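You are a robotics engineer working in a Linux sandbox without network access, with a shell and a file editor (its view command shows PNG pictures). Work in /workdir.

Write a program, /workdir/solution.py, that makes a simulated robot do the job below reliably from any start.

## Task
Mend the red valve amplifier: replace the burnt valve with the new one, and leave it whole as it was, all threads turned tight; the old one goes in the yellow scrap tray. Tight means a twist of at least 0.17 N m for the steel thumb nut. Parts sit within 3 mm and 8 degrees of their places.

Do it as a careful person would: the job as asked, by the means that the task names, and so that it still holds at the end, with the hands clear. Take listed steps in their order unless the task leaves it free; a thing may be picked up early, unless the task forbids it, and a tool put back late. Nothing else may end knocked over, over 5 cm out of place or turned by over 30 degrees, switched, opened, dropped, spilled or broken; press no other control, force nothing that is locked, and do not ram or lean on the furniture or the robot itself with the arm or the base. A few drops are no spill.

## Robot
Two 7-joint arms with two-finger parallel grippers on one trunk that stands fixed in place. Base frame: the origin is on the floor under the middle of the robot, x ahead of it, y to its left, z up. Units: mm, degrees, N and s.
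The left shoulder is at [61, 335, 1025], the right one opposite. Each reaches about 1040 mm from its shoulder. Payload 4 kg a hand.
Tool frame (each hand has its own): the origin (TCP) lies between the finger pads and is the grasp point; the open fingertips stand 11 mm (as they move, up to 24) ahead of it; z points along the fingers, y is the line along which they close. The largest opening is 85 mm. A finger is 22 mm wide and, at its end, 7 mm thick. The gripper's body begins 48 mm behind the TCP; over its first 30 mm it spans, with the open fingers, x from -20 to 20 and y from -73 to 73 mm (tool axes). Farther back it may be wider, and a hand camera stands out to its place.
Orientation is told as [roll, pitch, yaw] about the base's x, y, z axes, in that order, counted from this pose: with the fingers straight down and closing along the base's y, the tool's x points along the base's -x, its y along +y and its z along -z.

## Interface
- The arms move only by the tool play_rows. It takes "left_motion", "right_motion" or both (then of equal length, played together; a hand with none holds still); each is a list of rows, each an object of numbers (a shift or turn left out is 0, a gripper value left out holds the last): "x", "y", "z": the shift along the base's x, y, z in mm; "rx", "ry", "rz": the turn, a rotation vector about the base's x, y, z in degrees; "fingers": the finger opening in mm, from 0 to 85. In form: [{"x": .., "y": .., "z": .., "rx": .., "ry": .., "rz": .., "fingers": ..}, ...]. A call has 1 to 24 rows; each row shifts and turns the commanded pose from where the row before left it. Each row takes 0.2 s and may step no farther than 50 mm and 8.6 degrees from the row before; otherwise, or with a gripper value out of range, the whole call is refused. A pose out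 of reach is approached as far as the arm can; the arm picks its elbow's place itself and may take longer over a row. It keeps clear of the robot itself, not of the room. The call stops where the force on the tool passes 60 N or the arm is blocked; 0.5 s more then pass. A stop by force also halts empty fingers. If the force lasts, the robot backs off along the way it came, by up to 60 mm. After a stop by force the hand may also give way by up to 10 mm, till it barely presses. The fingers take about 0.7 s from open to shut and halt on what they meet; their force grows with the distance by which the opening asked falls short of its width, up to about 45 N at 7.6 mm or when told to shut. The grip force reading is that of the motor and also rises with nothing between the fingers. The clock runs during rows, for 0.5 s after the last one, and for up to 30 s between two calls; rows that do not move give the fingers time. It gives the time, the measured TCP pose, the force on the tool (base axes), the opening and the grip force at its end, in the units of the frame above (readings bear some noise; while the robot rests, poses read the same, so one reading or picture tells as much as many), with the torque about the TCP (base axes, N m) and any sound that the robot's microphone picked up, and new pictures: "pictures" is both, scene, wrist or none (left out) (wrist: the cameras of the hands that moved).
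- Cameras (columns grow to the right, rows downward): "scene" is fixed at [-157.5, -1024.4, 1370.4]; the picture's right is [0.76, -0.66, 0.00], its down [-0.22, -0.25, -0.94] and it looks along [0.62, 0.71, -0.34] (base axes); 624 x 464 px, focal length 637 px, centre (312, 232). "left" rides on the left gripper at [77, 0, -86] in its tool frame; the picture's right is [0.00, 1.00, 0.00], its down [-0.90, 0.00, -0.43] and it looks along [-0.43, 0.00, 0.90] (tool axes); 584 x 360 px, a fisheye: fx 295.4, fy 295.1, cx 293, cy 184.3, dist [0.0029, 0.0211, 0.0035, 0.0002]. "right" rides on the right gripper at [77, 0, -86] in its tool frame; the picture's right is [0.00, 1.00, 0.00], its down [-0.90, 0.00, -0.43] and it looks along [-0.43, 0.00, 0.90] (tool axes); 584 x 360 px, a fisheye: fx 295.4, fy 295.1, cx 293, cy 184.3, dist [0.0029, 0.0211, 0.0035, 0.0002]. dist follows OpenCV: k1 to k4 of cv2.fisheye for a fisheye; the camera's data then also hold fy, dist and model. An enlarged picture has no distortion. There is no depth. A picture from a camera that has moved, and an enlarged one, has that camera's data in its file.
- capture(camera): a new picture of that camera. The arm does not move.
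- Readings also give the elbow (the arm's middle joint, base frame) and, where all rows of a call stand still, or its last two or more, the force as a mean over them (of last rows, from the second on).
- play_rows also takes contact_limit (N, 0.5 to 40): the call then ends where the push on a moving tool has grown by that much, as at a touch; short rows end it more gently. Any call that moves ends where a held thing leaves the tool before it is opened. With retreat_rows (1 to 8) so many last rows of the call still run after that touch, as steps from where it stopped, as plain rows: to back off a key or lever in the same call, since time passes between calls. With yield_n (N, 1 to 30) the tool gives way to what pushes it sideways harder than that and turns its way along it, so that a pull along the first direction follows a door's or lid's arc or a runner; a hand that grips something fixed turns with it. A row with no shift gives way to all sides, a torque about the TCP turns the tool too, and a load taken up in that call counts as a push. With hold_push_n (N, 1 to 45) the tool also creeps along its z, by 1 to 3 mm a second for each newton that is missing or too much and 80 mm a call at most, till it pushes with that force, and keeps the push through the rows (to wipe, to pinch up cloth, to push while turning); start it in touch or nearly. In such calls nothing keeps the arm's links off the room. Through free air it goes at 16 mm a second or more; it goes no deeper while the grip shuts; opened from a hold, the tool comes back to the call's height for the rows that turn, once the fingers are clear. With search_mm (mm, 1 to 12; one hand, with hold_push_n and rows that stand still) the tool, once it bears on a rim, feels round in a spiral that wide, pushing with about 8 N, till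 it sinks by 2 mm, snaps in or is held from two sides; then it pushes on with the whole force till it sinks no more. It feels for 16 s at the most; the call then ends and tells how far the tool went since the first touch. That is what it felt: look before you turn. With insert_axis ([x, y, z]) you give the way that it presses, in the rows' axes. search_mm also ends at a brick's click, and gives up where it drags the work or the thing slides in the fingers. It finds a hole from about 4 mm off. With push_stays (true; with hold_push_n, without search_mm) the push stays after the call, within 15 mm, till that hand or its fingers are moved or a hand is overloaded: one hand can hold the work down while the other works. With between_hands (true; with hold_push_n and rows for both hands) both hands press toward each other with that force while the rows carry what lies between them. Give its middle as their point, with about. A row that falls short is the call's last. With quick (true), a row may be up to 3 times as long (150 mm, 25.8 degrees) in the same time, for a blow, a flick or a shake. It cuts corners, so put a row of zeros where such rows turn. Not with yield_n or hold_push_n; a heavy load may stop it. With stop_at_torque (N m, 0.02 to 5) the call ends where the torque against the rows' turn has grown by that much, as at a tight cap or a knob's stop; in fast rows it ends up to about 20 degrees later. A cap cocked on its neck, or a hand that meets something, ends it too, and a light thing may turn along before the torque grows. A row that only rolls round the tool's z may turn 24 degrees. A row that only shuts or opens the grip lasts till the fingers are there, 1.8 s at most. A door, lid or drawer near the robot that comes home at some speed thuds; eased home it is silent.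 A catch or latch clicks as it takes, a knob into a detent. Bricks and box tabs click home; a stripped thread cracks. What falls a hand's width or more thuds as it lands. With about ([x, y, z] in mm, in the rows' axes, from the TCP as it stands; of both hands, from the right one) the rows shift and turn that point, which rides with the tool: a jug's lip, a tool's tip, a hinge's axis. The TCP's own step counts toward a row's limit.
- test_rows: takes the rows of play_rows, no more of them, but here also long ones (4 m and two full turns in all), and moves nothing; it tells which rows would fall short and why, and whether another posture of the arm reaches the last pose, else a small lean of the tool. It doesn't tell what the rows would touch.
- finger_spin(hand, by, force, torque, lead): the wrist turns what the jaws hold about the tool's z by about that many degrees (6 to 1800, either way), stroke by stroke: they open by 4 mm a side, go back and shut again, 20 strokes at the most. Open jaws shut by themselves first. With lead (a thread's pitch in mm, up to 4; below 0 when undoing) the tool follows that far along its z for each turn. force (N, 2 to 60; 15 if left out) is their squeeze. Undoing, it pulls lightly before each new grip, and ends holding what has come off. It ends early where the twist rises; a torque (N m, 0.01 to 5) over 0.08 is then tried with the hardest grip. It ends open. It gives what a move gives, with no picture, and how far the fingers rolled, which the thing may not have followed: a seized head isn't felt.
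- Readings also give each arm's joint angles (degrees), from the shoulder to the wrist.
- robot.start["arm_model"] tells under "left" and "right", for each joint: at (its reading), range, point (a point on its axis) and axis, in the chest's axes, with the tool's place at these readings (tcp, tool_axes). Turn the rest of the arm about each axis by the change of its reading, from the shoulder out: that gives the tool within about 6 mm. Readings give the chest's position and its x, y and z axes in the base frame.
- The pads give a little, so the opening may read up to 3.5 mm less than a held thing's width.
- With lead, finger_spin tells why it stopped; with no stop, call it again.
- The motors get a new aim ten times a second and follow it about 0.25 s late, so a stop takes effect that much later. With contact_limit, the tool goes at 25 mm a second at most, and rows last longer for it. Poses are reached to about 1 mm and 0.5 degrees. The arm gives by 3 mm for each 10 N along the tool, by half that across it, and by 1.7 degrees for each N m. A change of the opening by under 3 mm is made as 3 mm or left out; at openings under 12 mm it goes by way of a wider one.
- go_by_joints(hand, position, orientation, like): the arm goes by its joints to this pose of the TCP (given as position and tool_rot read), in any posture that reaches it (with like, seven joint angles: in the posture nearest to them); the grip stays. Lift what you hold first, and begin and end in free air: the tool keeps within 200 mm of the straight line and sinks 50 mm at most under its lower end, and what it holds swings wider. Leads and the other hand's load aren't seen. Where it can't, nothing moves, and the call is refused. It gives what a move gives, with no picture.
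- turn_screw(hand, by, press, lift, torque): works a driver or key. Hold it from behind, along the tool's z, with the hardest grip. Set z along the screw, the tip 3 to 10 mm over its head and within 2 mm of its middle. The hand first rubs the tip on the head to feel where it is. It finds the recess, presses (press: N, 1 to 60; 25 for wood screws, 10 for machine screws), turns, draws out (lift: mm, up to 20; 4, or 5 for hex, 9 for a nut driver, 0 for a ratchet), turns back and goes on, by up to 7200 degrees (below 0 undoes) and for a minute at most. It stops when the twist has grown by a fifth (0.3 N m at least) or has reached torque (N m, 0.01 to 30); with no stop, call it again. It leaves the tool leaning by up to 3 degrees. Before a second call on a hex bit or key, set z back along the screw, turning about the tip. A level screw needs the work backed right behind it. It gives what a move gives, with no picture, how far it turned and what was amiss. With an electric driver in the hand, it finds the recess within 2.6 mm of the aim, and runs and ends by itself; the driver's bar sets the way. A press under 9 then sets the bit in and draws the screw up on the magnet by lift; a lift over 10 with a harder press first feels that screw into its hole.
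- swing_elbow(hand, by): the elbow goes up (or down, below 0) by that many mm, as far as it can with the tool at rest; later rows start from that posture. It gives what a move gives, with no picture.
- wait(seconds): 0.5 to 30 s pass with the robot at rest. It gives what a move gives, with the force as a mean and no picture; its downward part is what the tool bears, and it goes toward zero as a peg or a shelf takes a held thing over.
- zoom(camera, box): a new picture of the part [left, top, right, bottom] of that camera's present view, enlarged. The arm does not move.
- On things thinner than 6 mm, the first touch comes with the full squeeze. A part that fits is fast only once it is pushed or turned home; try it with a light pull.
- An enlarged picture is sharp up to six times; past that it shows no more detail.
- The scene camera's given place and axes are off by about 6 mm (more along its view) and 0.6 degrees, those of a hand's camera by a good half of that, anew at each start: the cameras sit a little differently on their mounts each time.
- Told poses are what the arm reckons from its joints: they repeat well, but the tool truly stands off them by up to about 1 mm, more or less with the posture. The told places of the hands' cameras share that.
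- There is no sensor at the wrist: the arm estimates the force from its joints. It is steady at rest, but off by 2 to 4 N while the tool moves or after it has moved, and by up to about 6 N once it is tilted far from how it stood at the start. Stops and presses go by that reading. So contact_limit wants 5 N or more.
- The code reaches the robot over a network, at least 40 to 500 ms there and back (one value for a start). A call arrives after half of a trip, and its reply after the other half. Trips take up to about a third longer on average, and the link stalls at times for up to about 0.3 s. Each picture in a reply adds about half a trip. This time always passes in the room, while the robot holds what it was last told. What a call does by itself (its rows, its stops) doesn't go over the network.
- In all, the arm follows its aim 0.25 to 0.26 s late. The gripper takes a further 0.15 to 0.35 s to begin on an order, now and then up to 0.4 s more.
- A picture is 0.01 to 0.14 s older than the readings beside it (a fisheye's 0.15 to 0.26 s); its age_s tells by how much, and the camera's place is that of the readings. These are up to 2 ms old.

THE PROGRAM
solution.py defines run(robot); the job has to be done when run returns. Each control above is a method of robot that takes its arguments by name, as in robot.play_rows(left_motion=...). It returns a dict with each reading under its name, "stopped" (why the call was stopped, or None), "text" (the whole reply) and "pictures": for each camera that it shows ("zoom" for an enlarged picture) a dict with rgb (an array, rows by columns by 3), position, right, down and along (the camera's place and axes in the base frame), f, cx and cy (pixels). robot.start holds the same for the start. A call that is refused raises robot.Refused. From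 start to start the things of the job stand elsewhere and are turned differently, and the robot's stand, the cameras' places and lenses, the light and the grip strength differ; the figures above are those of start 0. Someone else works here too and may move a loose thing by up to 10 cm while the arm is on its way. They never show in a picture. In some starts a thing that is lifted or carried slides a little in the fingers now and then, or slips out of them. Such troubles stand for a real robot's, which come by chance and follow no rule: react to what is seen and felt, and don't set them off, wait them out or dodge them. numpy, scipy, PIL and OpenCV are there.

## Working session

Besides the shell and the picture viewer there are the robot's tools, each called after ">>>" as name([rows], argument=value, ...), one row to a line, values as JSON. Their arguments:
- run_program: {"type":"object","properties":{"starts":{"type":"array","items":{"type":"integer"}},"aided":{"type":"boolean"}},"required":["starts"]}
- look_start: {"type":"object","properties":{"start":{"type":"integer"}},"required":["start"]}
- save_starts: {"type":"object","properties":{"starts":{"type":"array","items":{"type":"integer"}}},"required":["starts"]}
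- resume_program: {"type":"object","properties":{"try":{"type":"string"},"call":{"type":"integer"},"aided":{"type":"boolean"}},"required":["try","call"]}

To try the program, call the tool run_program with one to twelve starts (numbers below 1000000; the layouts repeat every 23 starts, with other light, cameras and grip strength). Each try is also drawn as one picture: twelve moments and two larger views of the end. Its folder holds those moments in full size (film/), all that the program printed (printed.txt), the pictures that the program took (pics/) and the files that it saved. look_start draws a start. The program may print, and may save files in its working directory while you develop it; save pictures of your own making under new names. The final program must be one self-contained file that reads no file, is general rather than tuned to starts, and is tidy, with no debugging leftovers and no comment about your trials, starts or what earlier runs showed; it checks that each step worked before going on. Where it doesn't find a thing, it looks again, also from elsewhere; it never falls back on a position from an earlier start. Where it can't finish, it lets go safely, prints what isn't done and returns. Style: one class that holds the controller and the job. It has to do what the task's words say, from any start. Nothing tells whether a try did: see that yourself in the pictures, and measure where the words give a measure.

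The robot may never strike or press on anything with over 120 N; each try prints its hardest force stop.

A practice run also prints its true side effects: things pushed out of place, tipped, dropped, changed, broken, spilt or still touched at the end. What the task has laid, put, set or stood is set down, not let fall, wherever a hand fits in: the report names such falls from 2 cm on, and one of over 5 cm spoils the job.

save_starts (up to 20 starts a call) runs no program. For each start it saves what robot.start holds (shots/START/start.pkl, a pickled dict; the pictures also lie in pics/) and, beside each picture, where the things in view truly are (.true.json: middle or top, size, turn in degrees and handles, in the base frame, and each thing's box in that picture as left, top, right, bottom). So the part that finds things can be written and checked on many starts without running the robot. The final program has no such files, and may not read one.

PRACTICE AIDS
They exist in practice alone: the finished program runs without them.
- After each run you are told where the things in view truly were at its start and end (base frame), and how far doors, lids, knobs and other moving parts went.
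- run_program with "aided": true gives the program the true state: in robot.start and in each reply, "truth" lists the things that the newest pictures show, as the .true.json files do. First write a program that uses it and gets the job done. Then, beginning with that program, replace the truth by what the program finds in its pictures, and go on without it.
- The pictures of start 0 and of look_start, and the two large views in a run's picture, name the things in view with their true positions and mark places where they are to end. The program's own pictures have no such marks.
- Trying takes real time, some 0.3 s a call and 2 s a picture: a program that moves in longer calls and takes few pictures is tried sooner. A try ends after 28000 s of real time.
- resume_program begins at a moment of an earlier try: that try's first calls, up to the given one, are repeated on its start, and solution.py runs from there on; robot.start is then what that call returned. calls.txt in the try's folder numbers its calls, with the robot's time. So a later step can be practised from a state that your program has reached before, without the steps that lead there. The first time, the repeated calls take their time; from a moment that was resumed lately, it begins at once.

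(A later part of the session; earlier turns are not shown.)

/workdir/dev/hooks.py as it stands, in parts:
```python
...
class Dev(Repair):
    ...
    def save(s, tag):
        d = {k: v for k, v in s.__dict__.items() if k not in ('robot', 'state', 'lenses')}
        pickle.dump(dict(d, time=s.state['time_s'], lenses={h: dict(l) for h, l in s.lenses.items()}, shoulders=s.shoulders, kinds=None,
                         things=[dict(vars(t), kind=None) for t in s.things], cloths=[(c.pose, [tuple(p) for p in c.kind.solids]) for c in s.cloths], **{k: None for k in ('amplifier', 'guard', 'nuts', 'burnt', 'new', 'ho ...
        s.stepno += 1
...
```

>>> run_program(starts=[226,227,228,229,230,231,232,233,234,235,236,240])

```text
start 226: the program ran to its end; ended at 1753 s after 717 calls; force stops 0; side effects: none; picture: runs/039_start226/film.png
truly, at the start (base frame, mm): red valve amplifier middle [657.0, 49.0, 799.0], turned -74.0 degrees; black valve guard middle [628.0, 40.0, 840.0], turned -74.0 degrees; small valve middle [612.0, 98.0, 828.0], turned -74.0 degrees; small valve middle [623.0, 60.0, 828.0], turned -74.0 degrees; new valve middle [688.0, -267.0, 766.0], turned -93.0 degrees; steel thumb nut middle [593.0, 161.0, 807.0], turned -74.0 degrees; steel thumb nut middle [663.0, -81.0, 807.0], turned -74.0 degrees; burnt valve middle [641.0, -4.0, 837.0], turned -74.0 degrees; yellow scrap tray top [918.0, 241.0, 754.0], turned -86.0 degrees
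truly, at the end (base frame, mm): red valve amplifier middle [657.0, 49.0, 799.0], turned -74.0 degrees; black valve guard middle [629.0, 42.0, 840.0], turned -74.0 degrees; new valve middle [641.0, -4.0, 837.0], turned -163.0 degrees; steel thumb nut middle [593.0, 161.0, 807.0], turned -106.0 degrees; steel thumb nut middle [663.0, -81.0, 807.0], turned -29.0 degrees; burnt valve middle [917.0, 238.0, 770.0], turned 70.0 degrees; yellow scrap tray top [918.0, 241.0, 754.0], turned -86.0 degrees; blue cloth middle [718.0, 360.0, 771.0], its own corners [[605.0, 340.0, 751.0], [709.0, 360.0, 751.0], [843.0, 433.0, 752.0], [680.0, 318.0, 754.0]], 18% lying open; wooden valve holder middle [768.0, -276.0, 762.0], turned -79.0 degrees
the right thumb nut slipped out of the fingers
The amplifier is mended.

start 227: the program ran to its end; ended at 1334 s after 570 calls; force stops 0; side effects: none; picture: runs/039_start227/film.png
truly, at the start (base frame, mm): red valve amplifier middle [626.0, 23.0, 799.0], turned -92.0 degrees; black valve guard middle [596.0, 24.0, 840.0], turned -92.0 degrees; small valve middle [599.0, 84.0, 828.0], turned -92.0 degrees; small valve middle [597.0, 44.0, 828.0], turned -92.0 degrees; new valve middle [580.0, -332.0, 766.0], turned -158.0 degrees; steel thumb nut middle [602.0, 150.0, 807.0], turned -92.0 degrees; steel thumb nut middle [591.0, -102.0, 807.0], turned -92.0 degrees; burnt valve middle [595.0, -22.0, 837.0], turned -92.0 degrees; yellow scrap tray top [846.0, 246.0, 754.0], turned -90.0 degrees; blue cloth middle [668.0, 310.0, 771.0], its own corners [[555.0, 290.0, 751.0], [659.0, 310.0, 751.0], [793.0, 383.0, 752.0], [630.0, 268.0, 754.0]], 18% lying open
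truly, at the end (base frame, mm): red valve amplifier middle [626.0, 23.0, 799.0], turned -92.0 degrees; black valve guard middle [598.0, 25.0, 840.0], turned -92.0 degrees; small valve middle [599.0, 84.0, 828.0], turned -92.0 degrees; small valve middle [597.0, 44.0, 828.0], turned -92.0 degrees; new valve middle [595.0, -22.0, 837.0], turned -79.0 degrees; steel thumb nut middle [602.0, 150.0, 807.0], turned -122.0 degrees; steel thumb nut middle [591.0, -102.0, 807.0], turned -122.0 degrees; burnt valve middle [849.0, 246.0, 769.0], turned 84.0 degrees; yellow scrap tray top [847.0, 246.0, 754.0], turned -90.0 degrees; blue cloth middle [668.0, 310.0, 771.0], its own corners [[555.0, 290.0, 751.0], [659.0, 310.0, 751.0], [793.0, 383.0, 752.0], [630.0, 268.0, 754.0]], 18% lying open; wooden valve holder middle [635.0, -261.0, 762.0], turned -68.0 degrees
The amplifier is mended.

start 228: the program ran to its end; ended at 1496 s after 553 calls; force stops 0; side effects: none; picture: runs/039_start228/film.png
truly, at the start (base frame, mm): red valve amplifier middle [643.0, -3.0, 799.0], turned -95.0 degrees; black valve guard middle [614.0, 0.0, 840.0], turned -95.0 degrees; small valve middle [618.0, 59.0, 828.0], turned -95.0 degrees; small valve middle [615.0, 20.0, 828.0], turned -95.0 degrees; new valve middle [656.0, -262.0, 803.0], turned -103.0 degrees; steel thumb nut middle [624.0, 125.0, 807.0], turned -95.0 degrees; steel thumb nut middle [603.0, -126.0, 807.0], turned -95.0 degrees; burnt valve middle [610.0, -46.0, 837.0], turned -95.0 degrees; yellow scrap tray top [872.0, 245.0, 754.0], turned -70.0 degrees; blue cloth middle [668.0, 310.0, 771.0], its own corners [[555.0, 290.0, 751.0], [659.0, 310.0, 751.0], [793.0, 383.0, 752.0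], [630.0, 268.0, 754.0]], 18% lying open; wooden valve holder middle [656.0, -262.0, 762.0], turned -103.0 degrees
truly, at the end (base frame, mm): red valve amplifier middle [643.0, -3.0, 799.0], turned -95.0 degrees; black valve guard middle [614.0, -1.0, 840.0], turned -95.0 degrees; small valve middle [618.0, 59.0, 828.0], turned -95.0 degrees; small valve middle [615.0, 20.0, 828.0], turned -95.0 degrees; new valve middle [610.0, -46.0, 837.0], turned -78.0 degrees; steel thumb nut middle [624.0, 125.0, 807.0], turned -129.0 degrees; steel thumb nut middle [603.0, -126.0, 807.0], turned -129.0 degrees; burnt valve middle [869.0, 244.0, 770.0], turned 45.0 degrees; yellow scrap tray top [872.0, 245.0, 754.0], turned -70.0 degrees; blue cloth middle [668.0, 310.0, 771.0], its own corners [[555.0, 290.0, 751.0], [659.0, 310.0, 751.0], [793.0, 383.0, 752.0], [630.0, 268.0, 754.0]], 18% lying open; wooden valve holder middle [656.0, -262.0, 762.0], turned -103.0 degrees
The amplifier is mended.

start 229: the program ran to its end; ended at 1356 s after 608 calls; force stops 0; side effects: none; picture: runs/039_start229/film.png
truly, at the start (base frame, mm): red valve amplifier middle [630.0, 48.0, 799.0], turned -75.0 degrees; black valve guard middle [601.0, 40.0, 840.0], turned -75.0 degrees; small valve middle [586.0, 98.0, 828.0], turned -75.0 degrees; small valve middle [596.0, 60.0, 828.0], turned -75.0 degrees; new valve middle [684.0, -282.0, 766.0], turned -21.0 degrees; steel thumb nut middle [569.0, 162.0, 807.0], turned -75.0 degrees; steel thumb nut middle [634.0, -81.0, 807.0], turned -75.0 degrees; burnt valve middle [613.0, -4.0, 837.0], turned -75.0 degrees; yellow scrap tray top [872.0, 170.0, 754.0], turned -100.0 degrees; wooden valve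 holder middle [648.0, -319.0, 762.0], turned -116.0 degrees
truly, at the end (base frame, mm): red valve amplifier middle [630.0, 48.0, 799.0], turned -75.0 degrees; black valve guard middle [601.0, 40.0, 840.0], turned -75.0 degrees; small valve middle [586.0, 98.0, 828.0], turned -75.0 degrees; small valve middle [596.0, 60.0, 828.0], turned -75.0 degrees; new valve middle [613.0, -5.0, 837.0], turned -82.0 degrees; steel thumb nut middle [569.0, 162.0, 807.0], turned -153.0 degrees; steel thumb nut middle [634.0, -81.0, 807.0], turned -108.0 degrees; burnt valve middle [872.0, 166.0, 770.0], turned 50.0 degrees; yellow scrap tray top [872.0, 170.0, 754.0], turned -100.0 degrees; wooden valve holder middle [631.0, -344.0, 762.0], turned -116.0 degrees; blue cloth middle [668.0, 310.0, 771.0], its own corners [[555.0, 290.0, 751.0], [659.0, 310.0, 751.0], [793.0, 383.0, 752.0], [630.0, 268.0, 754.0]], 18% lying open
The amplifier is mended.

start 230: the program ran to its end; ended at 1435 s after 587 calls; force stops 0; side effects: none; picture: runs/039_start230/film.png
truly, at the start (base frame, mm): red valve amplifier middle [650.0, -24.0, 799.0], turned -92.0 degrees; black valve guard middle [620.0, -23.0, 840.0], turned -92.0 degrees; small valve middle [622.0, 37.0, 828.0], turned -92.0 degrees; small valve middle [621.0, -3.0, 828.0], turned -92.0 degrees; new valve middle [769.0, -408.0, 766.0], turned -32.0 degrees; steel thumb nut middle [625.0, 103.0, 807.0], turned -92.0 degrees; steel thumb nut middle [616.0, -149.0, 807.0], turned -92.0 degrees; burnt valve middle [619.0, -69.0, 837.0], turned -92.0 degrees; yellow scrap tray top [930.0, 194.0, 754.0], turned -111.0 degrees; blue cloth middle [718.0, 260.0, 771.0], its own corners [[605.0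, 240.0, 751.0], [709.0, 260.0, 751.0], [843.0, 333.0, 752.0], [680.0, 218.0, 754.0]], 18% lying open
truly, at the end (base frame, mm): red valve amplifier middle [650.0, -24.0, 799.0], turned -92.0 degrees; black valve guard middle [621.0, -23.0, 840.0], turned -92.0 degrees; small valve middle [622.0, 37.0, 828.0], turned -92.0 degrees; small valve middle [621.0, -3.0, 828.0], turned -92.0 degrees; new valve middle [619.0, -69.0, 837.0], turned 140.0 degrees; steel thumb nut middle [625.0, 103.0, 807.0], turned -108.0 degrees; steel thumb nut middle [616.0, -149.0, 807.0], turned -114.0 degrees; burnt valve middle [928.0, 190.0, 770.0], turned 51.0 degrees; yellow scrap tray top [930.0, 194.0, 754.0], turned -111.0 degrees; wooden valve holder middle [699.0, -344.0, 762.0], turned -97.0 degrees; blue cloth middle [718.0, 260.0, 771.0], its own corners [[605.0, 240.0, 751.0], [709.0, 260.0, 751.0], [843.0, 333.0, 752.0], [680.0, 218.0, 754.0]], 18% lying open
The amplifier is mended.

start 231: the program ran to its end; ended at 1380 s after 603 calls; force stops 0; side effects: none; picture: runs/039_start231/film.png
truly, at the start (base frame, mm): red valve amplifier middle [690.0, 45.0, 799.0], turned -89.0 degrees; black valve guard middle [661.0, 44.0, 840.0], turned -89.0 degrees; small valve middle [660.0, 104.0, 828.0], turned -89.0 degrees; small valve middle [661.0, 64.0, 828.0], turned -89.0 degrees; new valve middle [675.0, -198.0, 766.0], turned -11.0 degrees; steel thumb nut middle [659.0, 170.0, 807.0], turned -89.0 degrees; steel thumb nut middle [663.0, -82.0, 807.0], turned -89.0 degrees; burnt valve middle [662.0, -2.0, 837.0], turned -89.0 degrees; yellow scrap tray top [940.0, 254.0, 754.0], turned -100.0 degrees; blue cloth middle [718.0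, 360.0, 771.0], its own corners [[605.0, 340.0, 751.0], [709.0, 360.0, 751.0], [843.0, 433.0, 752.0], [680.0, 318.0, 754.0]], 18% lying open
truly, at the end (base frame, mm): red valve amplifier middle [690.0, 45.0, 799.0], turned -89.0 degrees; black valve guard middle [662.0, 44.0, 840.0], turned -89.0 degrees; small valve middle [660.0, 104.0, 828.0], turned -89.0 degrees; small valve middle [661.0, 64.0, 828.0], turned -89.0 degrees; new valve middle [662.0, -2.0, 837.0], turned -89.0 degrees; steel thumb nut middle [658.0, 170.0, 807.0], turned -96.0 degrees; steel thumb nut middle [663.0, -82.0, 807.0], turned -97.0 degrees; burnt valve middle [939.0, 250.0, 770.0], turned 56.0 degrees; yellow scrap tray top [940.0, 254.0, 754.0], turned -100.0 degrees; blue cloth middle [718.0, 360.0, 771.0], its own corners [[605.0, 340.0, 751.0], [709.0, 360.0, 751.0], [843.0, 433.0, 752.0], [680.0, 318.0, 754.0]], 18% lying open; wooden valve holder middle [638.0, -271.0, 762.0], turned -109.0 degrees
The amplifier is mended.

start 232: the program ran to its end; ended at 1433 s after 582 calls; force stops 0; side effects: none; picture: runs/039_start232/film.png
truly, at the start (base frame, mm): red valve amplifier middle [654.0, 31.0, 799.0], turned -87.0 degrees; black valve guard middle [625.0, 30.0, 840.0], turned -87.0 degrees; small valve middle [622.0, 90.0, 828.0], turned -87.0 degrees; small valve middle [624.0, 50.0, 828.0], turned -87.0 degrees; new valve middle [730.0, -263.0, 766.0], turned -10.0 degrees; steel thumb nut middle [619.0, 156.0, 807.0], turned -87.0 degrees; steel thumb nut middle [631.0, -96.0, 807.0], turned -87.0 degrees; burnt valve middle [627.0, -16.0, 837.0], turned -87.0 degrees; yellow scrap tray top [851.0, 248.0, 754.0], turned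 -91.0 degrees; wooden valve holder middle [646.0, -280.0, 762.0], turned -110.0 degrees; blue cloth middle [668.0, 360.0, 771.0], its own corners [[555.0, 340.0, 751.0], [659.0, 360.0, 751.0], [793.0, 433.0, 752.0], [630.0, 318.0, 754.0]], 18% lying open
truly, at the end (base frame, mm): red valve amplifier middle [654.0, 31.0, 799.0], turned -87.0 degrees; black valve guard middle [625.0, 31.0, 840.0], turned -88.0 degrees; new valve middle [626.0, -16.0, 837.0], turned 38.0 degrees; steel thumb nut middle [619.0, 156.0, 807.0], turned -122.0 degrees; steel thumb nut middle [630.0, -96.0, 807.0], turned -123.0 degrees; burnt valve middle [849.0, 247.0, 770.0], turned 36.0 degrees; yellow scrap tray top [851.0, 248.0, 754.0], turned -91.0 degrees; blue cloth middle [668.0, 360.0, 771.0], its own corners [[555.0, 340.0, 751.0], [659.0, 360.0, 751.0], [793.0, 433.0, 752.0], [630.0, 318.0, 754.0]], 18% lying open; wooden valve holder middle [646.0, -280.0, 762.0], turned -110.0 degrees
The amplifier is mended.

start 233: the program ran to its end; ended at 1398 s after 570 calls; force stops 0; side effects: none; picture: runs/039_start233/film.png
truly, at the start (base frame, mm): red valve amplifier middle [627.0, 31.0, 799.0], turned -105.0 degrees; black valve guard middle [599.0, 38.0, 840.0], turned -105.0 degrees; small valve middle [614.0, 96.0, 828.0], turned -105.0 degrees; small valve middle [604.0, 58.0, 828.0], turned -105.0 degrees; new valve middle [713.0, -328.0, 766.0], turned -173.0 degrees; steel thumb nut middle [631.0, 160.0, 807.0], turned -105.0 degrees; steel thumb nut middle [566.0, -83.0, 807.0], turned -105.0 degrees; burnt valve middle [587.0, -6.0, 837.0], turned -105.0 degrees; yellow scrap tray top [871.0, 199.0, 754.0], turned -85.0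 degrees; blue cloth middle [668.0, 310.0, 771.0], its own corners [[555.0, 290.0, 751.0], [659.0, 310.0, 751.0], [793.0, 383.0, 752.0], [630.0, 268.0, 754.0]], 18% lying open
truly, at the end (base frame, mm): red valve amplifier middle [627.0, 31.0, 799.0], turned -105.0 degrees; black valve guard middle [599.0, 39.0, 840.0], turned -105.0 degrees; small valve middle [614.0, 96.0, 828.0], turned -105.0 degrees; small valve middle [604.0, 58.0, 828.0], turned -105.0 degrees; new valve middle [587.0, -6.0, 837.0], turned -13.0 degrees; steel thumb nut middle [631.0, 160.0, 807.0], turned -115.0 degrees; steel thumb nut middle [566.0, -83.0, 807.0], turned -140.0 degrees; burnt valve middle [870.0, 196.0, 770.0], turned 48.0 degrees; yellow scrap tray top [871.0, 199.0, 754.0], turned -85.0 degrees; blue cloth middle [668.0, 310.0, 771.0], its own corners [[555.0, 290.0, 751.0], [659.0, 310.0, 751.0], [793.0, 383.0, 752.0], [630.0, 268.0, 754.0]], 18% lying open; wooden valve holder middle [622.0, -283.0, 762.0], turned -85.0 degrees
The amplifier is mended.

start 234: the program ran to its end; ended at 1389 s after 589 calls; force stops 0; side effects: none; picture: runs/039_start234/film.png
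truly, at the start (base frame, mm): red valve amplifier middle [679.0, 57.0, 799.0], turned -75.0 degrees; black valve guard middle [651.0, 50.0, 840.0], turned -75.0 degrees; small valve middle [636.0, 108.0, 828.0], turned -75.0 degrees; small valve middle [646.0, 69.0, 828.0], turned -75.0 degrees; new valve middle [675.0, -319.0, 766.0], turned 62.0 degrees; steel thumb nut middle [619.0, 171.0, 807.0], turned -75.0 degrees; steel thumb nut middle [683.0, -72.0, 807.0], turned -75.0 degrees; yellow scrap tray top [923.0, 189.0, 754.0], turned -88.0 degrees
truly, at the end (base frame, mm): red valve amplifier middle [679.0, 57.0, 799.0], turned -75.0 degrees; black valve guard middle [652.0, 50.0, 840.0], turned -75.0 degrees; small valve middle [646.0, 69.0, 828.0], turned -75.0 degrees; new valve middle [663.0, 5.0, 837.0], turned -91.0 degrees; steel thumb nut middle [619.0, 171.0, 807.0], turned -108.0 degrees; steel thumb nut middle [683.0, -72.0, 807.0], turned -107.0 degrees; burnt valve middle [924.0, 186.0, 770.0], turned 81.0 degrees; yellow scrap tray top [923.0, 189.0, 754.0], turned -88.0 degrees; blue cloth middle [718.0, 310.0, 771.0], its own corners [[605.0, 290.0, 751.0], [709.0, 310.0, 751.0], [843.0, 383.0, 752.0], [680.0, 268.0, 754.0]], 18% lying open; wooden valve holder middle [754.0, -345.0, 762.0], turned -104.0 degrees
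The amplifier is mended.

start 235: the program ran to its end; ended at 1501 s after 562 calls; force stops 0; side effects: none; picture: runs/039_start235/film.png
truly, at the start (base frame, mm): red valve amplifier middle [682.0, 28.0, 799.0], turned -88.0 degrees; black valve guard middle [653.0, 27.0, 840.0], turned -88.0 degrees; small valve middle [650.0, 86.0, 828.0], turned -88.0 degrees; small valve middle [652.0, 47.0, 828.0], turned -88.0 degrees; new valve middle [672.0, -320.0, 766.0], turned -154.0 degrees; steel thumb nut middle [648.0, 152.0, 807.0], turned -88.0 degrees; steel thumb nut middle [658.0, -99.0, 807.0], turned -88.0 degrees; burnt valve middle [655.0, -19.0, 837.0], turned -88.0 degrees; yellow scrap tray top [929.0, 211.0, 754.0], turned -102.0 degrees
truly, at the end (base frame, mm): red valve amplifier middle [682.0, 28.0, 799.0], turned -88.0 degrees; black valve guard middle [654.0, 27.0, 840.0], turned -88.0 degrees; small valve middle [650.0, 87.0, 828.0], turned -88.0 degrees; small valve middle [652.0, 47.0, 828.0], turned -88.0 degrees; new valve middle [655.0, -19.0, 837.0], turned 22.0 degrees; steel thumb nut middle [648.0, 152.0, 807.0], turned -121.0 degrees; steel thumb nut middle [658.0, -99.0, 807.0], turned -121.0 degrees; burnt valve middle [931.0, 213.0, 770.0], turned 78.0 degrees; yellow scrap tray top [929.0, 211.0, 754.0], turned -102.0 degrees; blue cloth middle [718.0, 310.0, 771.0], its own corners [[605.0, 290.0, 751.0], [709.0, 310.0, 751.0], [843.0, 383.0, 752.0], [680.0, 268.0, 754.0]], 18% lying open; wooden valve holder middle [745.0, -295.0, 762.0], turned -62.0 degrees
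The amplifier is mended.

start 236: the program ran to its end; ended at 1587 s after 605 calls; force stops 0; side effects: none; picture: runs/039_start236/film.png
truly, at the start (base frame, mm): red valve amplifier middle [605.0, 7.0, 799.0], turned -79.0 degrees; black valve guard middle [576.0, 2.0, 840.0], turned -79.0 degrees; small valve middle [565.0, 61.0, 828.0], turned -79.0 degrees; small valve middle [572.0, 21.0, 828.0], turned -79.0 degrees; new valve middle [697.0, -208.0, 766.0], turned -92.0 degrees; steel thumb nut middle [552.0, 125.0, 807.0], turned -79.0 degrees; steel thumb nut middle [601.0, -122.0, 807.0], turned -79.0 degrees; burnt valve middle [585.0, -43.0, 837.0], turned -79.0 degrees; yellow scrap tray top [893.0, 279.0, 754.0], turned -98.0 degrees
truly, at the end (base frame, mm): red valve amplifier middle [605.0, 7.0, 799.0], turned -79.0 degrees; black valve guard middle [576.0, 2.0, 840.0], turned -79.0 degrees; small valve middle [565.0, 61.0, 828.0], turned -79.0 degrees; small valve middle [572.0, 21.0, 828.0], turned -79.0 degrees; new valve middle [585.0, -43.0, 837.0], turned 175.0 degrees; steel thumb nut middle [552.0, 125.0, 807.0], turned -115.0 degrees; steel thumb nut middle [601.0, -122.0, 807.0], turned -114.0 degrees; yellow scrap tray top [893.0, 279.0, 754.0], turned -98.0 degrees; blue cloth middle [668.0, 360.0, 771.0], its own corners [[555.0, 340.0, 751.0], [659.0, 360.0, 751.0], [793.0, 433.0, 752.0], [630.0, 318.0, 754.0]], 18% lying open; wooden valve holder middle [620.0, -249.0, 762.0], turned -90.0 degrees
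the right thumb nut slipped out of the fingers
The amplifier is mended.

start 240: the program ran to its end; ended at 1492 s after 638 calls; force stops 0; side effects: none; picture: runs/039_start240/film.png
truly, at the start (base frame, mm): red valve amplifier middle [550.0, -392.0, 799.0], turned -143.0 degrees; black valve guard middle [532.0, -369.0, 840.0], turned -143.0 degrees; small valve middle [580.0, -332.0, 828.0], turned -143.0 degrees; small valve middle [548.0, -357.0, 828.0], turned -143.0 degrees; new valve middle [374.0, -622.0, 765.0], turned -25.0 degrees; steel thumb nut middle [633.0, -292.0, 807.0], turned -143.0 degrees; steel thumb nut middle [432.0, -445.0, 807.0], turned -143.0 degrees; burnt valve middle [496.0, -397.0, 837.0], turned -143.0 degrees; yellow scrap tray top [900.0, -427.0, 754.0], turned -146.0 degrees; wooden valve holder middle [324.0, -609.0, 762.0], turned -117.0 degrees; blue cloth middle [798.0, -217.0, 771.0], its own corners [[704.0, -152.0, 751.0], [791.0, -211.0, 751.0], [938.0, -255.0, 752.0], [741.0, -220.0, 754.0]], 18% lying open
truly, at the end (base frame, mm): red valve amplifier middle [550.0, -392.0, 799.0], turned -143.0 degrees; black valve guard middle [532.0, -370.0, 840.0], turned -142.0 degrees; small valve middle [580.0, -333.0, 828.0], turned -143.0 degrees; small valve middle [548.0, -357.0, 828.0], turned -143.0 degrees; new valve middle [497.0, -399.0, 838.0], turned 94.0 degrees; steel thumb nut middle [633.0, -293.0, 807.0], turned -175.0 degrees; steel thumb nut middle [432.0, -445.0, 807.0], turned -174.0 degrees; burnt valve middle [902.0, -426.0, 770.0], turned -118.0 degrees; yellow scrap tray top [900.0, -427.0, 754.0], turned -146.0 degrees; wooden valve holder middle [298.0,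 -594.0, 762.0], turned -117.0 degrees; blue cloth middle [798.0, -217.0, 771.0], its own corners [[704.0, -152.0, 751.0], [791.0, -211.0, 751.0], [938.0, -255.0, 752.0], [741.0, -220.0, 754.0]], 18% lying open; yellow scrap tray middle [900.0, -427.0, 765.0], turned -146.0 degrees
the left thumb nut slipped out of the fingers
The amplifier is mended.
```

View /workdir/runs/039_start236/film.png

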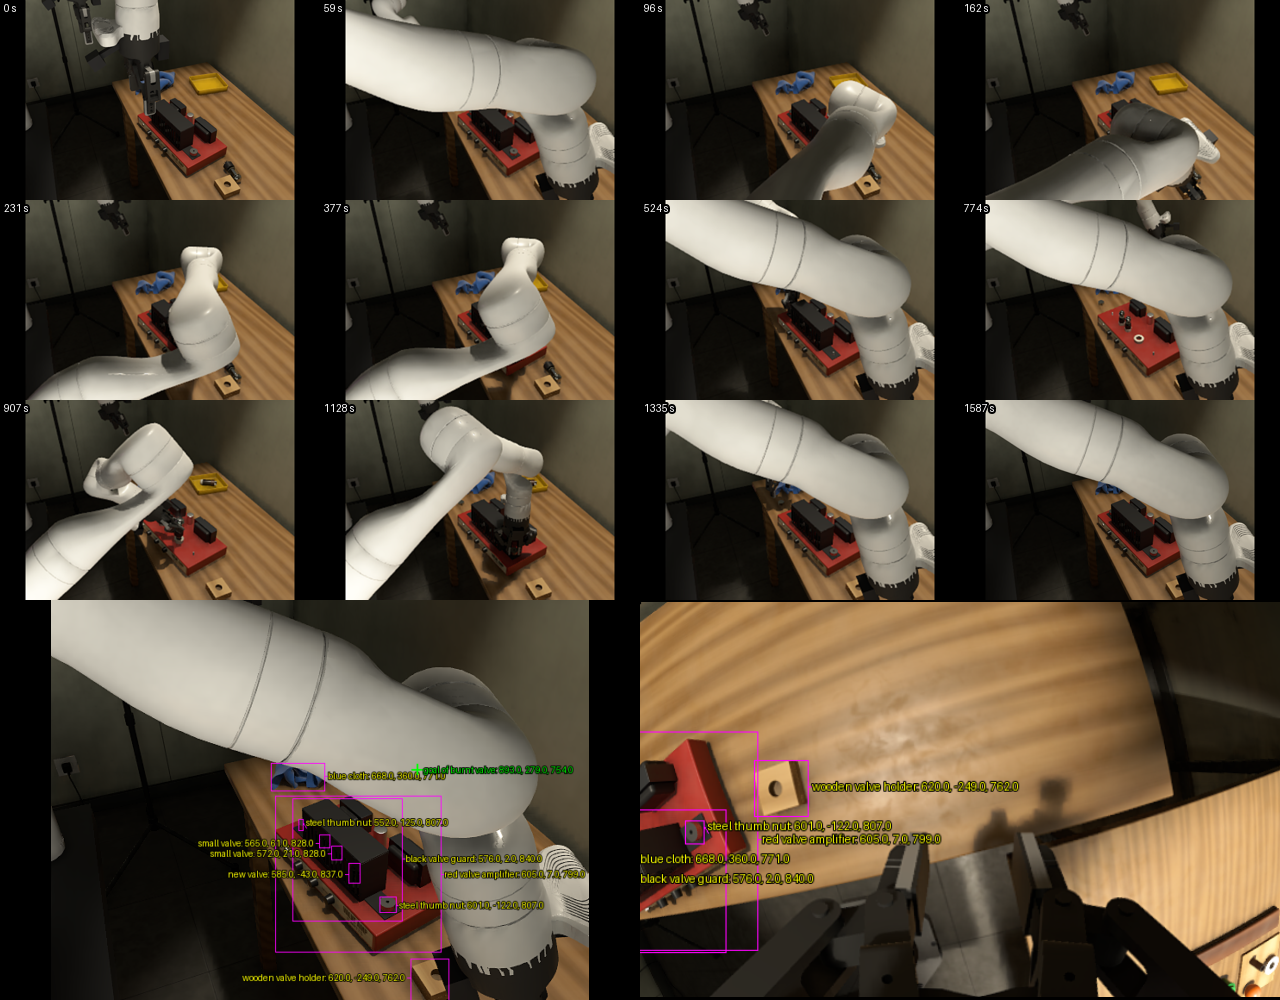

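View /workdir/runs/039_start240/film.png

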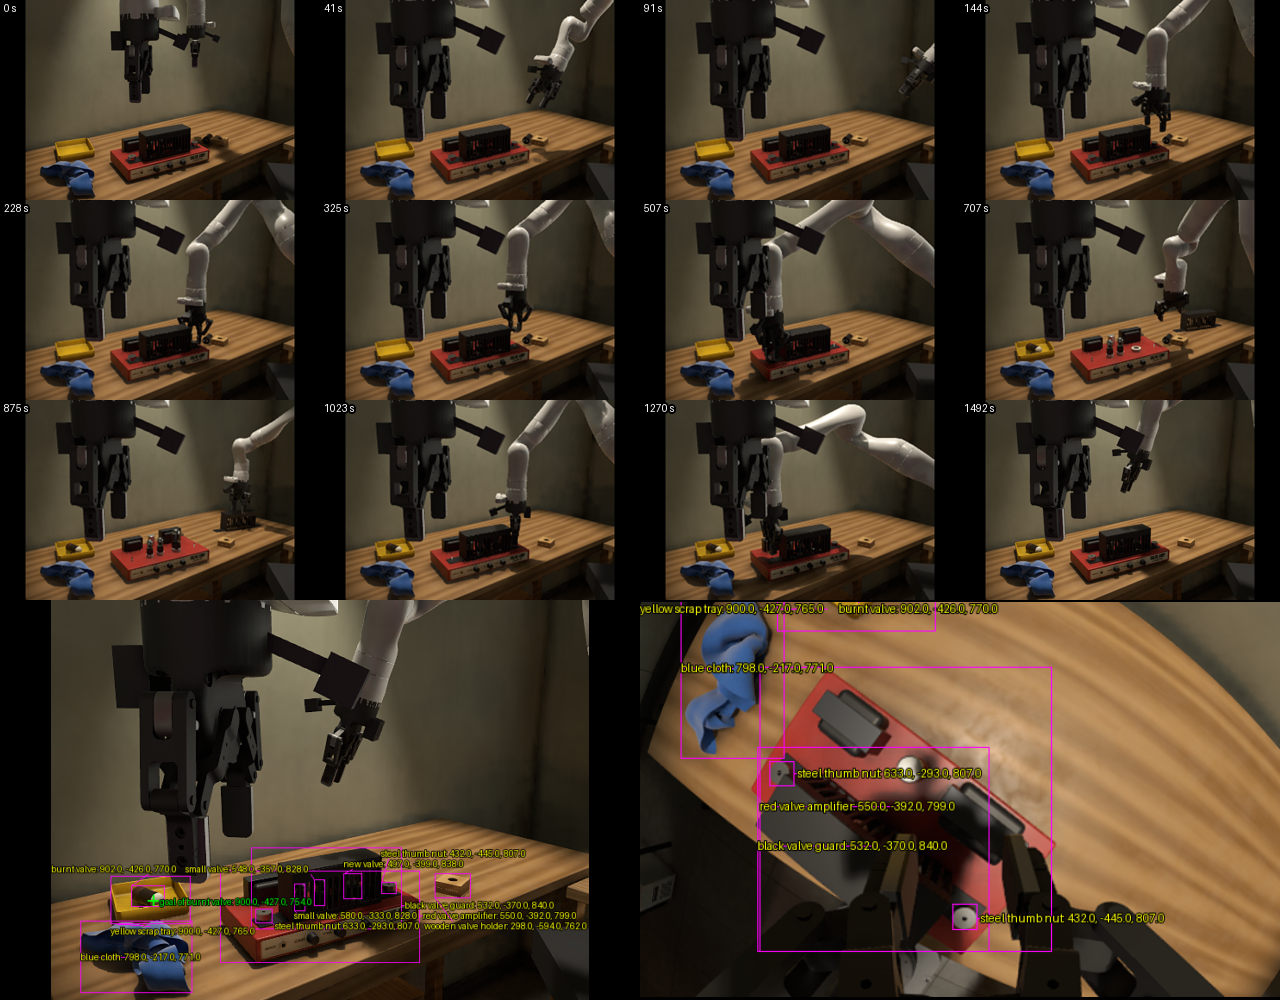

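```bash
cd /workdir && ls runs/039_start240 runs/039_start240/pics | head -30; awk '$2>700 && $2<1030' runs/039_start240/calls.txt | awk '{printf "%s:%s:%s  ", $1,$2,substr($4,1,4)}'
```

```text
runs/039_start240:
calls.txt
film
film.png
pics
printed.txt
solution.py

runs/039_start240/pics:
000_left.json
000_left.png
000_right.json
000_right.png
000_scene.json
000_scene.png
007_zoom.json
007_zoom.png
010_zoom.json
010_zoom.png
014_zoom.json
014_zoom.png
018_zoom.json
018_zoom.png
021_zoom.json
021_zoom.png
026_zoom.json
026_zoom.png
029_zoom.json
029_zoom.png
033_right.json
315:702.4:play  316:702.5:zoom  317:702.8:test  318:706.9:play  319:707.0:zoom  320:707.2:test  321:710.9:play  322:711.0:zoom  323:711.7:test  324:714.4:play  325:714.5:zoom  326:716.0:play  327:717.1:play  328:719.7:play  329:721.6:play  330:723.6:play  331:724.9:play  332:725.0:test  333:727.0:play  334:727.1:zoom  335:728.6:play  336:729.6:play  337:731.5:play  338:732.5:play  339:733.6:play  340:734.6:play  341:736.6:play  342:737.8:play  343:739.3:play  344:740.6:play  345:742.2:play  346:742.4:test  347:745.4:play  348:745.5:zoom  349:745.7:test  350:749.5:play  351:749.6:zoom  352:750.1:test  353:754.5:play  354:754.6:zoom  355:756.3:play  356:758.2:play  357:759.2:play  358:760.2:play  359:761.2:play  360:763.8:play  361:765.8:play  362:767.8:play  363:769.2:play  364:769.3:test  365:774.5:play  366:774.6:zoom  367:776.3:play  368:776.4:zoom  369:779.0:play  370:780.0:play  371:781.1:play  372:782.1:play  373:784.0:play  374:785.2:play  375:802.4:play  376:806.4:play  377:808.2:play  378:809.6:play  379:811.7:play  380:811.8:test  381:817.2:play  382:818.2:play  383:829.0:go_b  384:830.0:play  385:830.1:zoom  386:830.3:test  387:833.4:play  388:834.4:play  389:839.8:go_b  390:840.8:play  391:840.9:zoom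  392:844.8:test  393:849.0:play  394:850.2:play  395:853.3:go_b  396:854.5:play  397:854.6:zoom  398:854.9:test  399:858.2:play  400:859.4:play  401:863.5:go_b  402:864.7:play  403:864.8:zoom  404:865.1:test  405:870.0:play  406:870.1:zoom  407:871.8:play  408:875.2:play  409:876.2:play  410:877.3:play  411:878.3:play  412:880.9:play  413:883.0:play  414:885.0:play  415:887.1:play  416:887.2:test  417:892.7:play  418:892.8:zoom  419:897.4:play  420:898.4:play  421:899.4:play  422:900.4:play  423:903.7:play  424:904.9:play  425:906.5:play  426:908.3:play  427:909.9:play  428:910.1:test  429:913.5:play  430:913.6:zoom  431:913.8:test  432:917.5:play  433:917.6:zoom  434:918.1:test  435:922.9:play  436:923.0:zoom  437:923.2:test  438:928.8:play  439:928.9:zoom  440:929.3:test  441:933.3:play  442:933.5:zoom  443:933.7:test  444:937.5:play  445:937.6:zoom  446:937.9:test  447:942.5:play  448:942.7:zoom  449:944.6:play  450:946.1:play  451:947.1:play  452:948.3:play  453:949.3:play  454:951.9:play  455:953.5:play  456:954.8:play  457:955.8:play  458:957.8:play  459:959.0:play  460:959.1:test  461:962.4:play  462:962.5:zoom  463:963.0:zoom  464:965.4:play  465:966.4:play  466:967.5:play  467:968.5:play  468:970.6:play  469:971.9:play  470:973.5:play  471:975.7:play  472:976.9:play  473:977.9:play  474:980.2:play  475:982.6:play  476:983.6:play  477:985.0:play  478:986.4:play  479:989.3:play  480:990.7:play  481:992.1:play  482:994.9:play  483:996.0:play  484:997.5:play  485:999.0:play  486:1001.8:play  487:1003.2:play  488:1013.2:play  489:1023.4:play  
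```

```bash
cd /workdir && cat > solution.py <<'E'
import numpy as np
from PIL import Image
out = open('log.txt', 'a', buffering=1)
def run(robot):
    H = 'right'
    out.write(robot.start['text'] + '\n')
    def note(tag, r):
        c = robot.capture(camera=H)
        Image.fromarray(c['pictures'][H]['rgb']).save(f'p_{tag}.png')
        T = [t for t in c['truth'] if 'new' in t['name'] or 'ampl' in t['name']]
        out.write(f"{tag:8s} {r[H + '_position']} {r[H + '_tool_rot']} w {r[H + '_width']} F {r[H + '_contact_force']} T {r[H + '_ft_torque']} heard {r.get('heard')} {[(t.get('centre'), t.get('yaw'), t.get('tilt')) for t in T]}\n")
    def play(rows, **k): return robot.play_rows(**{H + '_motion': rows}, **k)
    note('start', robot.start)
    note('open', play([{'fingers': 42.}, {}]))
    note('up', play([{'z': 20.}] * 3 + [{}]))
    note('wait', robot.wait(seconds=5))
E
```

```text
(no output)
```

>>> resume_program(try="039_start240", call=376, aided=true)

```text
start 240: the program ran to its end; ended at 816 s after 7 calls; force stops 0; side effects: none; picture: runs/040_start240/film.png
truly, at the start (base frame, mm): red valve amplifier middle [550.0, -392.0, 799.0], turned -143.0 degrees; black valve guard middle [532.0, -369.0, 840.0], turned -143.0 degrees; small valve middle [580.0, -332.0, 828.0], turned -143.0 degrees; small valve middle [548.0, -357.0, 828.0], turned -143.0 degrees; new valve middle [374.0, -622.0, 765.0], turned -25.0 degrees; steel thumb nut middle [633.0, -292.0, 807.0], turned -143.0 degrees; steel thumb nut middle [432.0, -445.0, 807.0], turned -143.0 degrees; burnt valve middle [496.0, -397.0, 837.0], turned -143.0 degrees; yellow scrap tray top [900.0, -427.0, 754.0], turned -146.0 degrees; wooden valve holder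 middle [324.0, -609.0, 762.0], turned -117.0 degrees; blue cloth middle [798.0, -217.0, 771.0], its own corners [[704.0, -152.0, 751.0], [791.0, -211.0, 751.0], [938.0, -255.0, 752.0], [741.0, -220.0, 754.0]], 18% lying open
truly, at the end (base frame, mm): red valve amplifier middle [550.0, -392.0, 799.0], turned -143.0 degrees; black valve guard middle [214.0, -842.0, 794.0], turned -150.0 degrees; small valve middle [580.0, -333.0, 828.0], turned -143.0 degrees; small valve middle [548.0, -357.0, 828.0], turned -143.0 degrees; new valve middle [497.0, -400.0, 838.0], turned 94.0 degrees; steel thumb nut middle [621.0, -603.0, 760.0], turned -122.0 degrees; steel thumb nut middle [494.0, -666.0, 758.0], turned -97.0 degrees; burnt valve middle [902.0, -426.0, 770.0], turned -118.0 degrees; yellow scrap tray top [900.0, -427.0, 754.0], turned -146.0 degrees; wooden valve holder middle [298.0, -594.0, 762.0], turned -117.0 degrees; blue cloth middle [798.0, -217.0, 771.0], its own corners [[704.0, -152.0, 751.0], [791.0, -211.0, 751.0], [938.0, -255.0, 752.0], [741.0, -220.0, 754.0]], 18% lying open; yellow scrap tray middle [900.0, -427.0, 765.0], turned -146.0 degrees
```

```bash
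cd /workdir && cut -c1-400 runs/040_start240/log.txt; grep -h -A8 'lowered new valve' runs/03[345]_start*/log.txt | grep -v '^--' | grep 'lowered new\|felt\|heard\|release new\|stop' | cut -c1-150 | head -90
```

```text
time_s: 806.4
left_position: [542.4, 166.7, 1074.6]
left_tool_rot: [0.0, 0.0, 0.0]
left_contact_force: [-0.1, 0.5, -1.4]
left_ft_torque: [-0.07, 0.08, 0.05]
left_width: 85.3
left_grasp_force: 0.0
left_joint angles: [16.8, 27.8, -3.1, 64.7, 1.4, 87.6, 160.3]
left_elbow: [248.9, 278.9, 1397.0]
right_position: [491.6, -384.9, 851.3]
right_tool_rot: [-1.1, -61.7, -70.3]
right_contact_force: [-2.9, 2.5, 3.0]
right_ft_torque: [-0.13, 0.34, 0.02]
right_width: 28.8
right_grasp_force: 39.4
right_joint angles: [71.0, 70.0, 65.2, 117.1, 4.6, 28.0, 78.2]
right_elbow: [197.9, 42.9, 1163.0]
right joints allow a turn about the tool's z of: [320.0, -150.0]
chest position: [-0.1, 0.1, 1025.0]
chest axes: [[1.0, 0.0, 0.0001], [0.0, 1.0, -0.0001], [-0.0001, 0.0001, 1.0]]
heard: snap
stopped in row 17 (right hand): the force on the tool changed by as much as was asked; the commanded pose now lies on the row's line, as far along as the tool got
start    [491.6, -384.9, 851.3] [-1.1, -61.7, -70.3] w 28.8 F [-2.9, 2.5, 3.0] T [-0.13, 0.34, 0.02] heard snap [([550.0, -392.0, 799.0], -143.0, 0), ([497.0, -400.0, 838.0], 94.0, 5)]
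open     [491.5, -384.8, 851.3] [-0.9, -61.8, -70.5] w 41.6 F [0.0, 0.0, -0.3] T [-0.05, 0.3, 0.03] heard None [([550.0, -392.0, 799.0], -143.0, 0), ([497.0, -400.0, 838.0], 94.0, 5)]
up       [492.2, -385.3, 911.2] [-0.7, -61.5, -70.5] w 41.6 F [-1.2, 1.8, -1.1] T [-0.41, -0.01, 0.11] heard None [([550.0, -392.0, 799.0], -143.0, 0), ([497.0, -400.0, 838.0], 94.0, 5)]
wait     [492.2, -385.2, 911.1] [-0.8, -61.6, -70.5] w 41.6 F [-1.1, 1.8, -1.2] T [-0.41, -0.02, 0.11] heard None [([550.0, -392.0, 799.0], -143.0, 0), ([497.0, -400.0, 838.0], 94.0, 5)]
  lowered new valve 5.7 [ 629.6 -164.   797.5] joints [-21.  77. -64.  47.  18.  86. -80.] t 759.8
    heard snap 764.3
  release new valve [ 629.6 -163.8  836.4] F [-4.4, -2.7, 23.5]
  lowered new valve 5.8 [613.3  -4.4 797.5] joints [-21. 104. -98.  57.  32.  70.  85.] t 887.6
    heard snap 892.5
  release new valve [613.1  -3.7 836.8] F [-5.2, 0.0, 17.2]
  lowered new valve 6.3 [661.9  -1.  796.8] joints [-25. 102. -93.  66.  29.  52.  81.] t 873.3
    heard snap 878.1
  release new valve [661.7  -0.8 836.7] F [-3.5, 2.5, 17.9]
  lowered new valve 5.5 [585.4 -43.6 797.3] joints [  7.  62. -66. 109. 110.  81.  56.] t 804.4
    heard snap 809.0
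  release new valve [585.6 -43.5 836.3] F [-5.6, -2.3, 22.7]
    stop in row 4 (right hand): touch [ 694.5 -473.   854.4] [-2.8, -0.1, 2.0] 842.7
  lowered new valve 6.0 [ 495.9 -397.   796.9] joints [ 69.  64.  60. 121.  23.  24.  63.] t 770.7
    stop in row 17 (right hand): touch [ 490.4 -384.1  850.2] [2.6, 1.4, 3.8] 774.8
    heard snap 774.8
  release new valve [ 495.8 -396.9  837. ] F [2.6, 1.4, 3.8]
  lowered new valve 5.3 [615.4 -70.3 797.6] joints [   9.   56.  -39.   61.   34.   73. -126.] t 730.1
    heard snap 734.7
  release new valve [615.5 -70.4 836.4] F [-7.1, -4.1, 21.2]
    stop in row 3 (right hand): touch [ 688.7 -501.9  854.9] [-1.8, 1.3, 2.5] 765.4
  lowered new valve 4.7 [ 426.9 -398.1  797.5] joints [ 22.  63. -25. 123.  76.  96. -10.] t 817.9
    stop in row 20 (right hand): touch [ 421.7 -383.4  845.5] [-1.5, -1.8, 0.7] 822.5
    heard snap 822.5
  release new valve [ 427.1 -398.2  836.2] F [-1.5, -1.8, 0.7]
  lowered new valve 5.5 [610.2 -46.2 797.4] joints [  12.   57.  -39.   59.   33.   74. -126.] t 804.3
    heard snap 809.0
  release new valve [610.1 -45.9 836.5] F [-5.9, -4.3, 21.1]
  lowered new valve 5.2 [611.2  -7.  797.2] joints [-17.  83. -84.  65.  40.  66.  68.] t 784.3
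    heard snap 789.0
  release new valve [610.9  -7.7 836.3] F [-3.5, -1.0, 18.3]
  lowered new valve 6.4 [ 658.8 -148.8  796.9] joints [-41.  79. -68.  84.   8.  37.  85.] t 761.2
    heard snap 765.7
  release new valve [ 658.8 -149.2  836.7] F [-4.2, -3.8, 19.3]
  lowered new valve 4.5 [618.6 -68.2 797.4] joints [-14.  87. -70.  39.  13.  90. -79.] t 839.5
    heard snap 844.3
  release new valve [618.5 -68.8 835.4] F [-6.2, -5.2, 19.7]
  lowered new valve 6.0 [586.9  -5.9 797.3] joints [ 45.  64. -25. 101. 110.  90.  23.] t 1758.8
    heard snap 1763.5
  release new valve [587.   -6.  837.1] F [-4.5, -6.4, 18.5]
  lowered new valve 5.6 [585.1 -43.6 797.3] joints [  7.  62. -66. 110. 111.  80.  56.] t 798.6
    heard snap 803.3
  release new valve [585.6 -43.6 836.8] F [-6.3, -1.6, 21.4]
  lowered new valve 7.7 [615.1 -70.1 797.5] joints [   8.   56.  -41.   61.   34.   73. -127.] t 718.4
    heard snap 723.0
  release new valve [615.5 -70.4 836.4] F [-6.2, -1.4, 19.6]
  lowered new valve 5.7 [619.3 -68.5 797.6] joints [-14.  87. -70.  38.  12.  90. -79.] t 728.3
    heard snap 732.8
  release new valve [618.6 -68.2 836.5] F [-6.4, -1.3, 20.3]
  lowered new valve 3.6 [661.7  -1.7 797.5] joints [-26. 109. -98.  64.  29.  54.  86.] t 810.0
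  felt [-2.5  5.1  1.  -1.6 -0.3 -5.1] F [0.0, -5.4, 9.1] dt 17
    heard snap 836.1
  release new valve [660.4   1.7 834.3] F [-1.3, -3.8, 29.5]
  lowered new valve 5.7 [627.2 -15.8 796.8] joints [ 15.  61. -57.  94. 103.  78.  59.] t 845.9
    heard snap 850.8
  release new valve [627.9 -16.2 836. ] F [-7.7, -6.4, 19.4]
  lowered new valve 5.3 [662.4   5.1 797.3] joints [-25. 102. -91.  67.  28.  49.  82.] t 815.1
    heard snap 819.8
  release new valve [662.4   5.5 835.9] F [-4.1, -3.2, 19.4]
  lowered new valve 10.4 [654.9 -19.7 797.3] joints [ -27.  107. -103.   67.   41.   57.   75.] t 760.0
    stop in row 4 (right hand): it sank and bears again, or is held from two sides [654.8 -34.8 850.6] [1.2, -0.1, 3.7] 772.2
  felt [-0.9  0.8 -6.1  2.2 -0.2  0.2] F [1.2, -0.1, 3.7] dt 12
    heard snap 776.9
  release new valve [654.2 -19.3 836.4] F [-2.0, -2.4, 26.0]
  lowered new valve 4.9 [585.2 -43.1 797.5] joints [  7.  62. -66. 109. 110.  81.  57.] t 923.8
    heard snap 928.7
  release new valve [585.4 -43.1 836.5] F [-7.4, -5.1, 21.4]
  lowered new valve 5.2 [603.5  -7.4 797.4] joints [-24. 104. -96.  64.  31.  65.  84.] t 816.1
    heard snap 820.8
  release new valve [603.3  -7.3 836.6] F [-5.9, -0.8, 21.2]
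  lowered new valve 5.2 [610.8  -7.2 797.1] joints [-16.  85. -87.  64.  43.  68.  66.] t 788.7
    heard snap 793.4
  release new valve [611.1  -7.1 836.3] F [-1.9, -1.5, 19.6]
  lowered new valve 5.7 [ 659.5 -148.9  796.9] joints [-41.  79. -68.  84.   9.  37.  84.] t 763.7
    heard snap 768.2
  release new valve [ 659.3 -148.2  836.4] F [-3.2, 0.8, 21.0]
    stop in row 4 (right hand): touch [ 714.4 -522.3  854.3] [-1.9, -1.8, 2.0] 799.2
  lowered new valve 5.8 [587.   -6.1 797.5] joints [ 46.  64. -22. 101. 108.  88.  23.] t 809.5
    heard snap 814.2
  release new valve [587.8  -6.4 837.2] F [-4.8, -5.7, 18.5]
  lowered new valve 6.1 [627.1 -15.8 796.7] joints [ 16.  61. -57.  93. 102.  78.  59.] t 836.4
    heard snap 841.2
  release new valve [627.4 -16.1 836.3] F [-9.2, -5.5, 20.8]
  lowered new valve 8.2 [ 496.4 -397.9  796.3] joints [ 72.  69.  68. 121.   0.  22.  85.] t 732.7
    stop in row 18 (right hand): touch [ 492.3 -384.8  851.5] [1.3, -0.9, 1.3] 736.8
    heard snap 736.8
  release new valve [ 497.5 -397.6  838.1] F [1.3, -0.9, 1.3]
  lowered new valve 6.5 [572.5 -12.8 797.2] joints [ 44.  65. -28. 103. 110.  95.  22.] t 880.9
    heard snap 885.7
  release new valve [572.9 -13.2 837. ] F [-2.4, -9.0, 20.4]
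```

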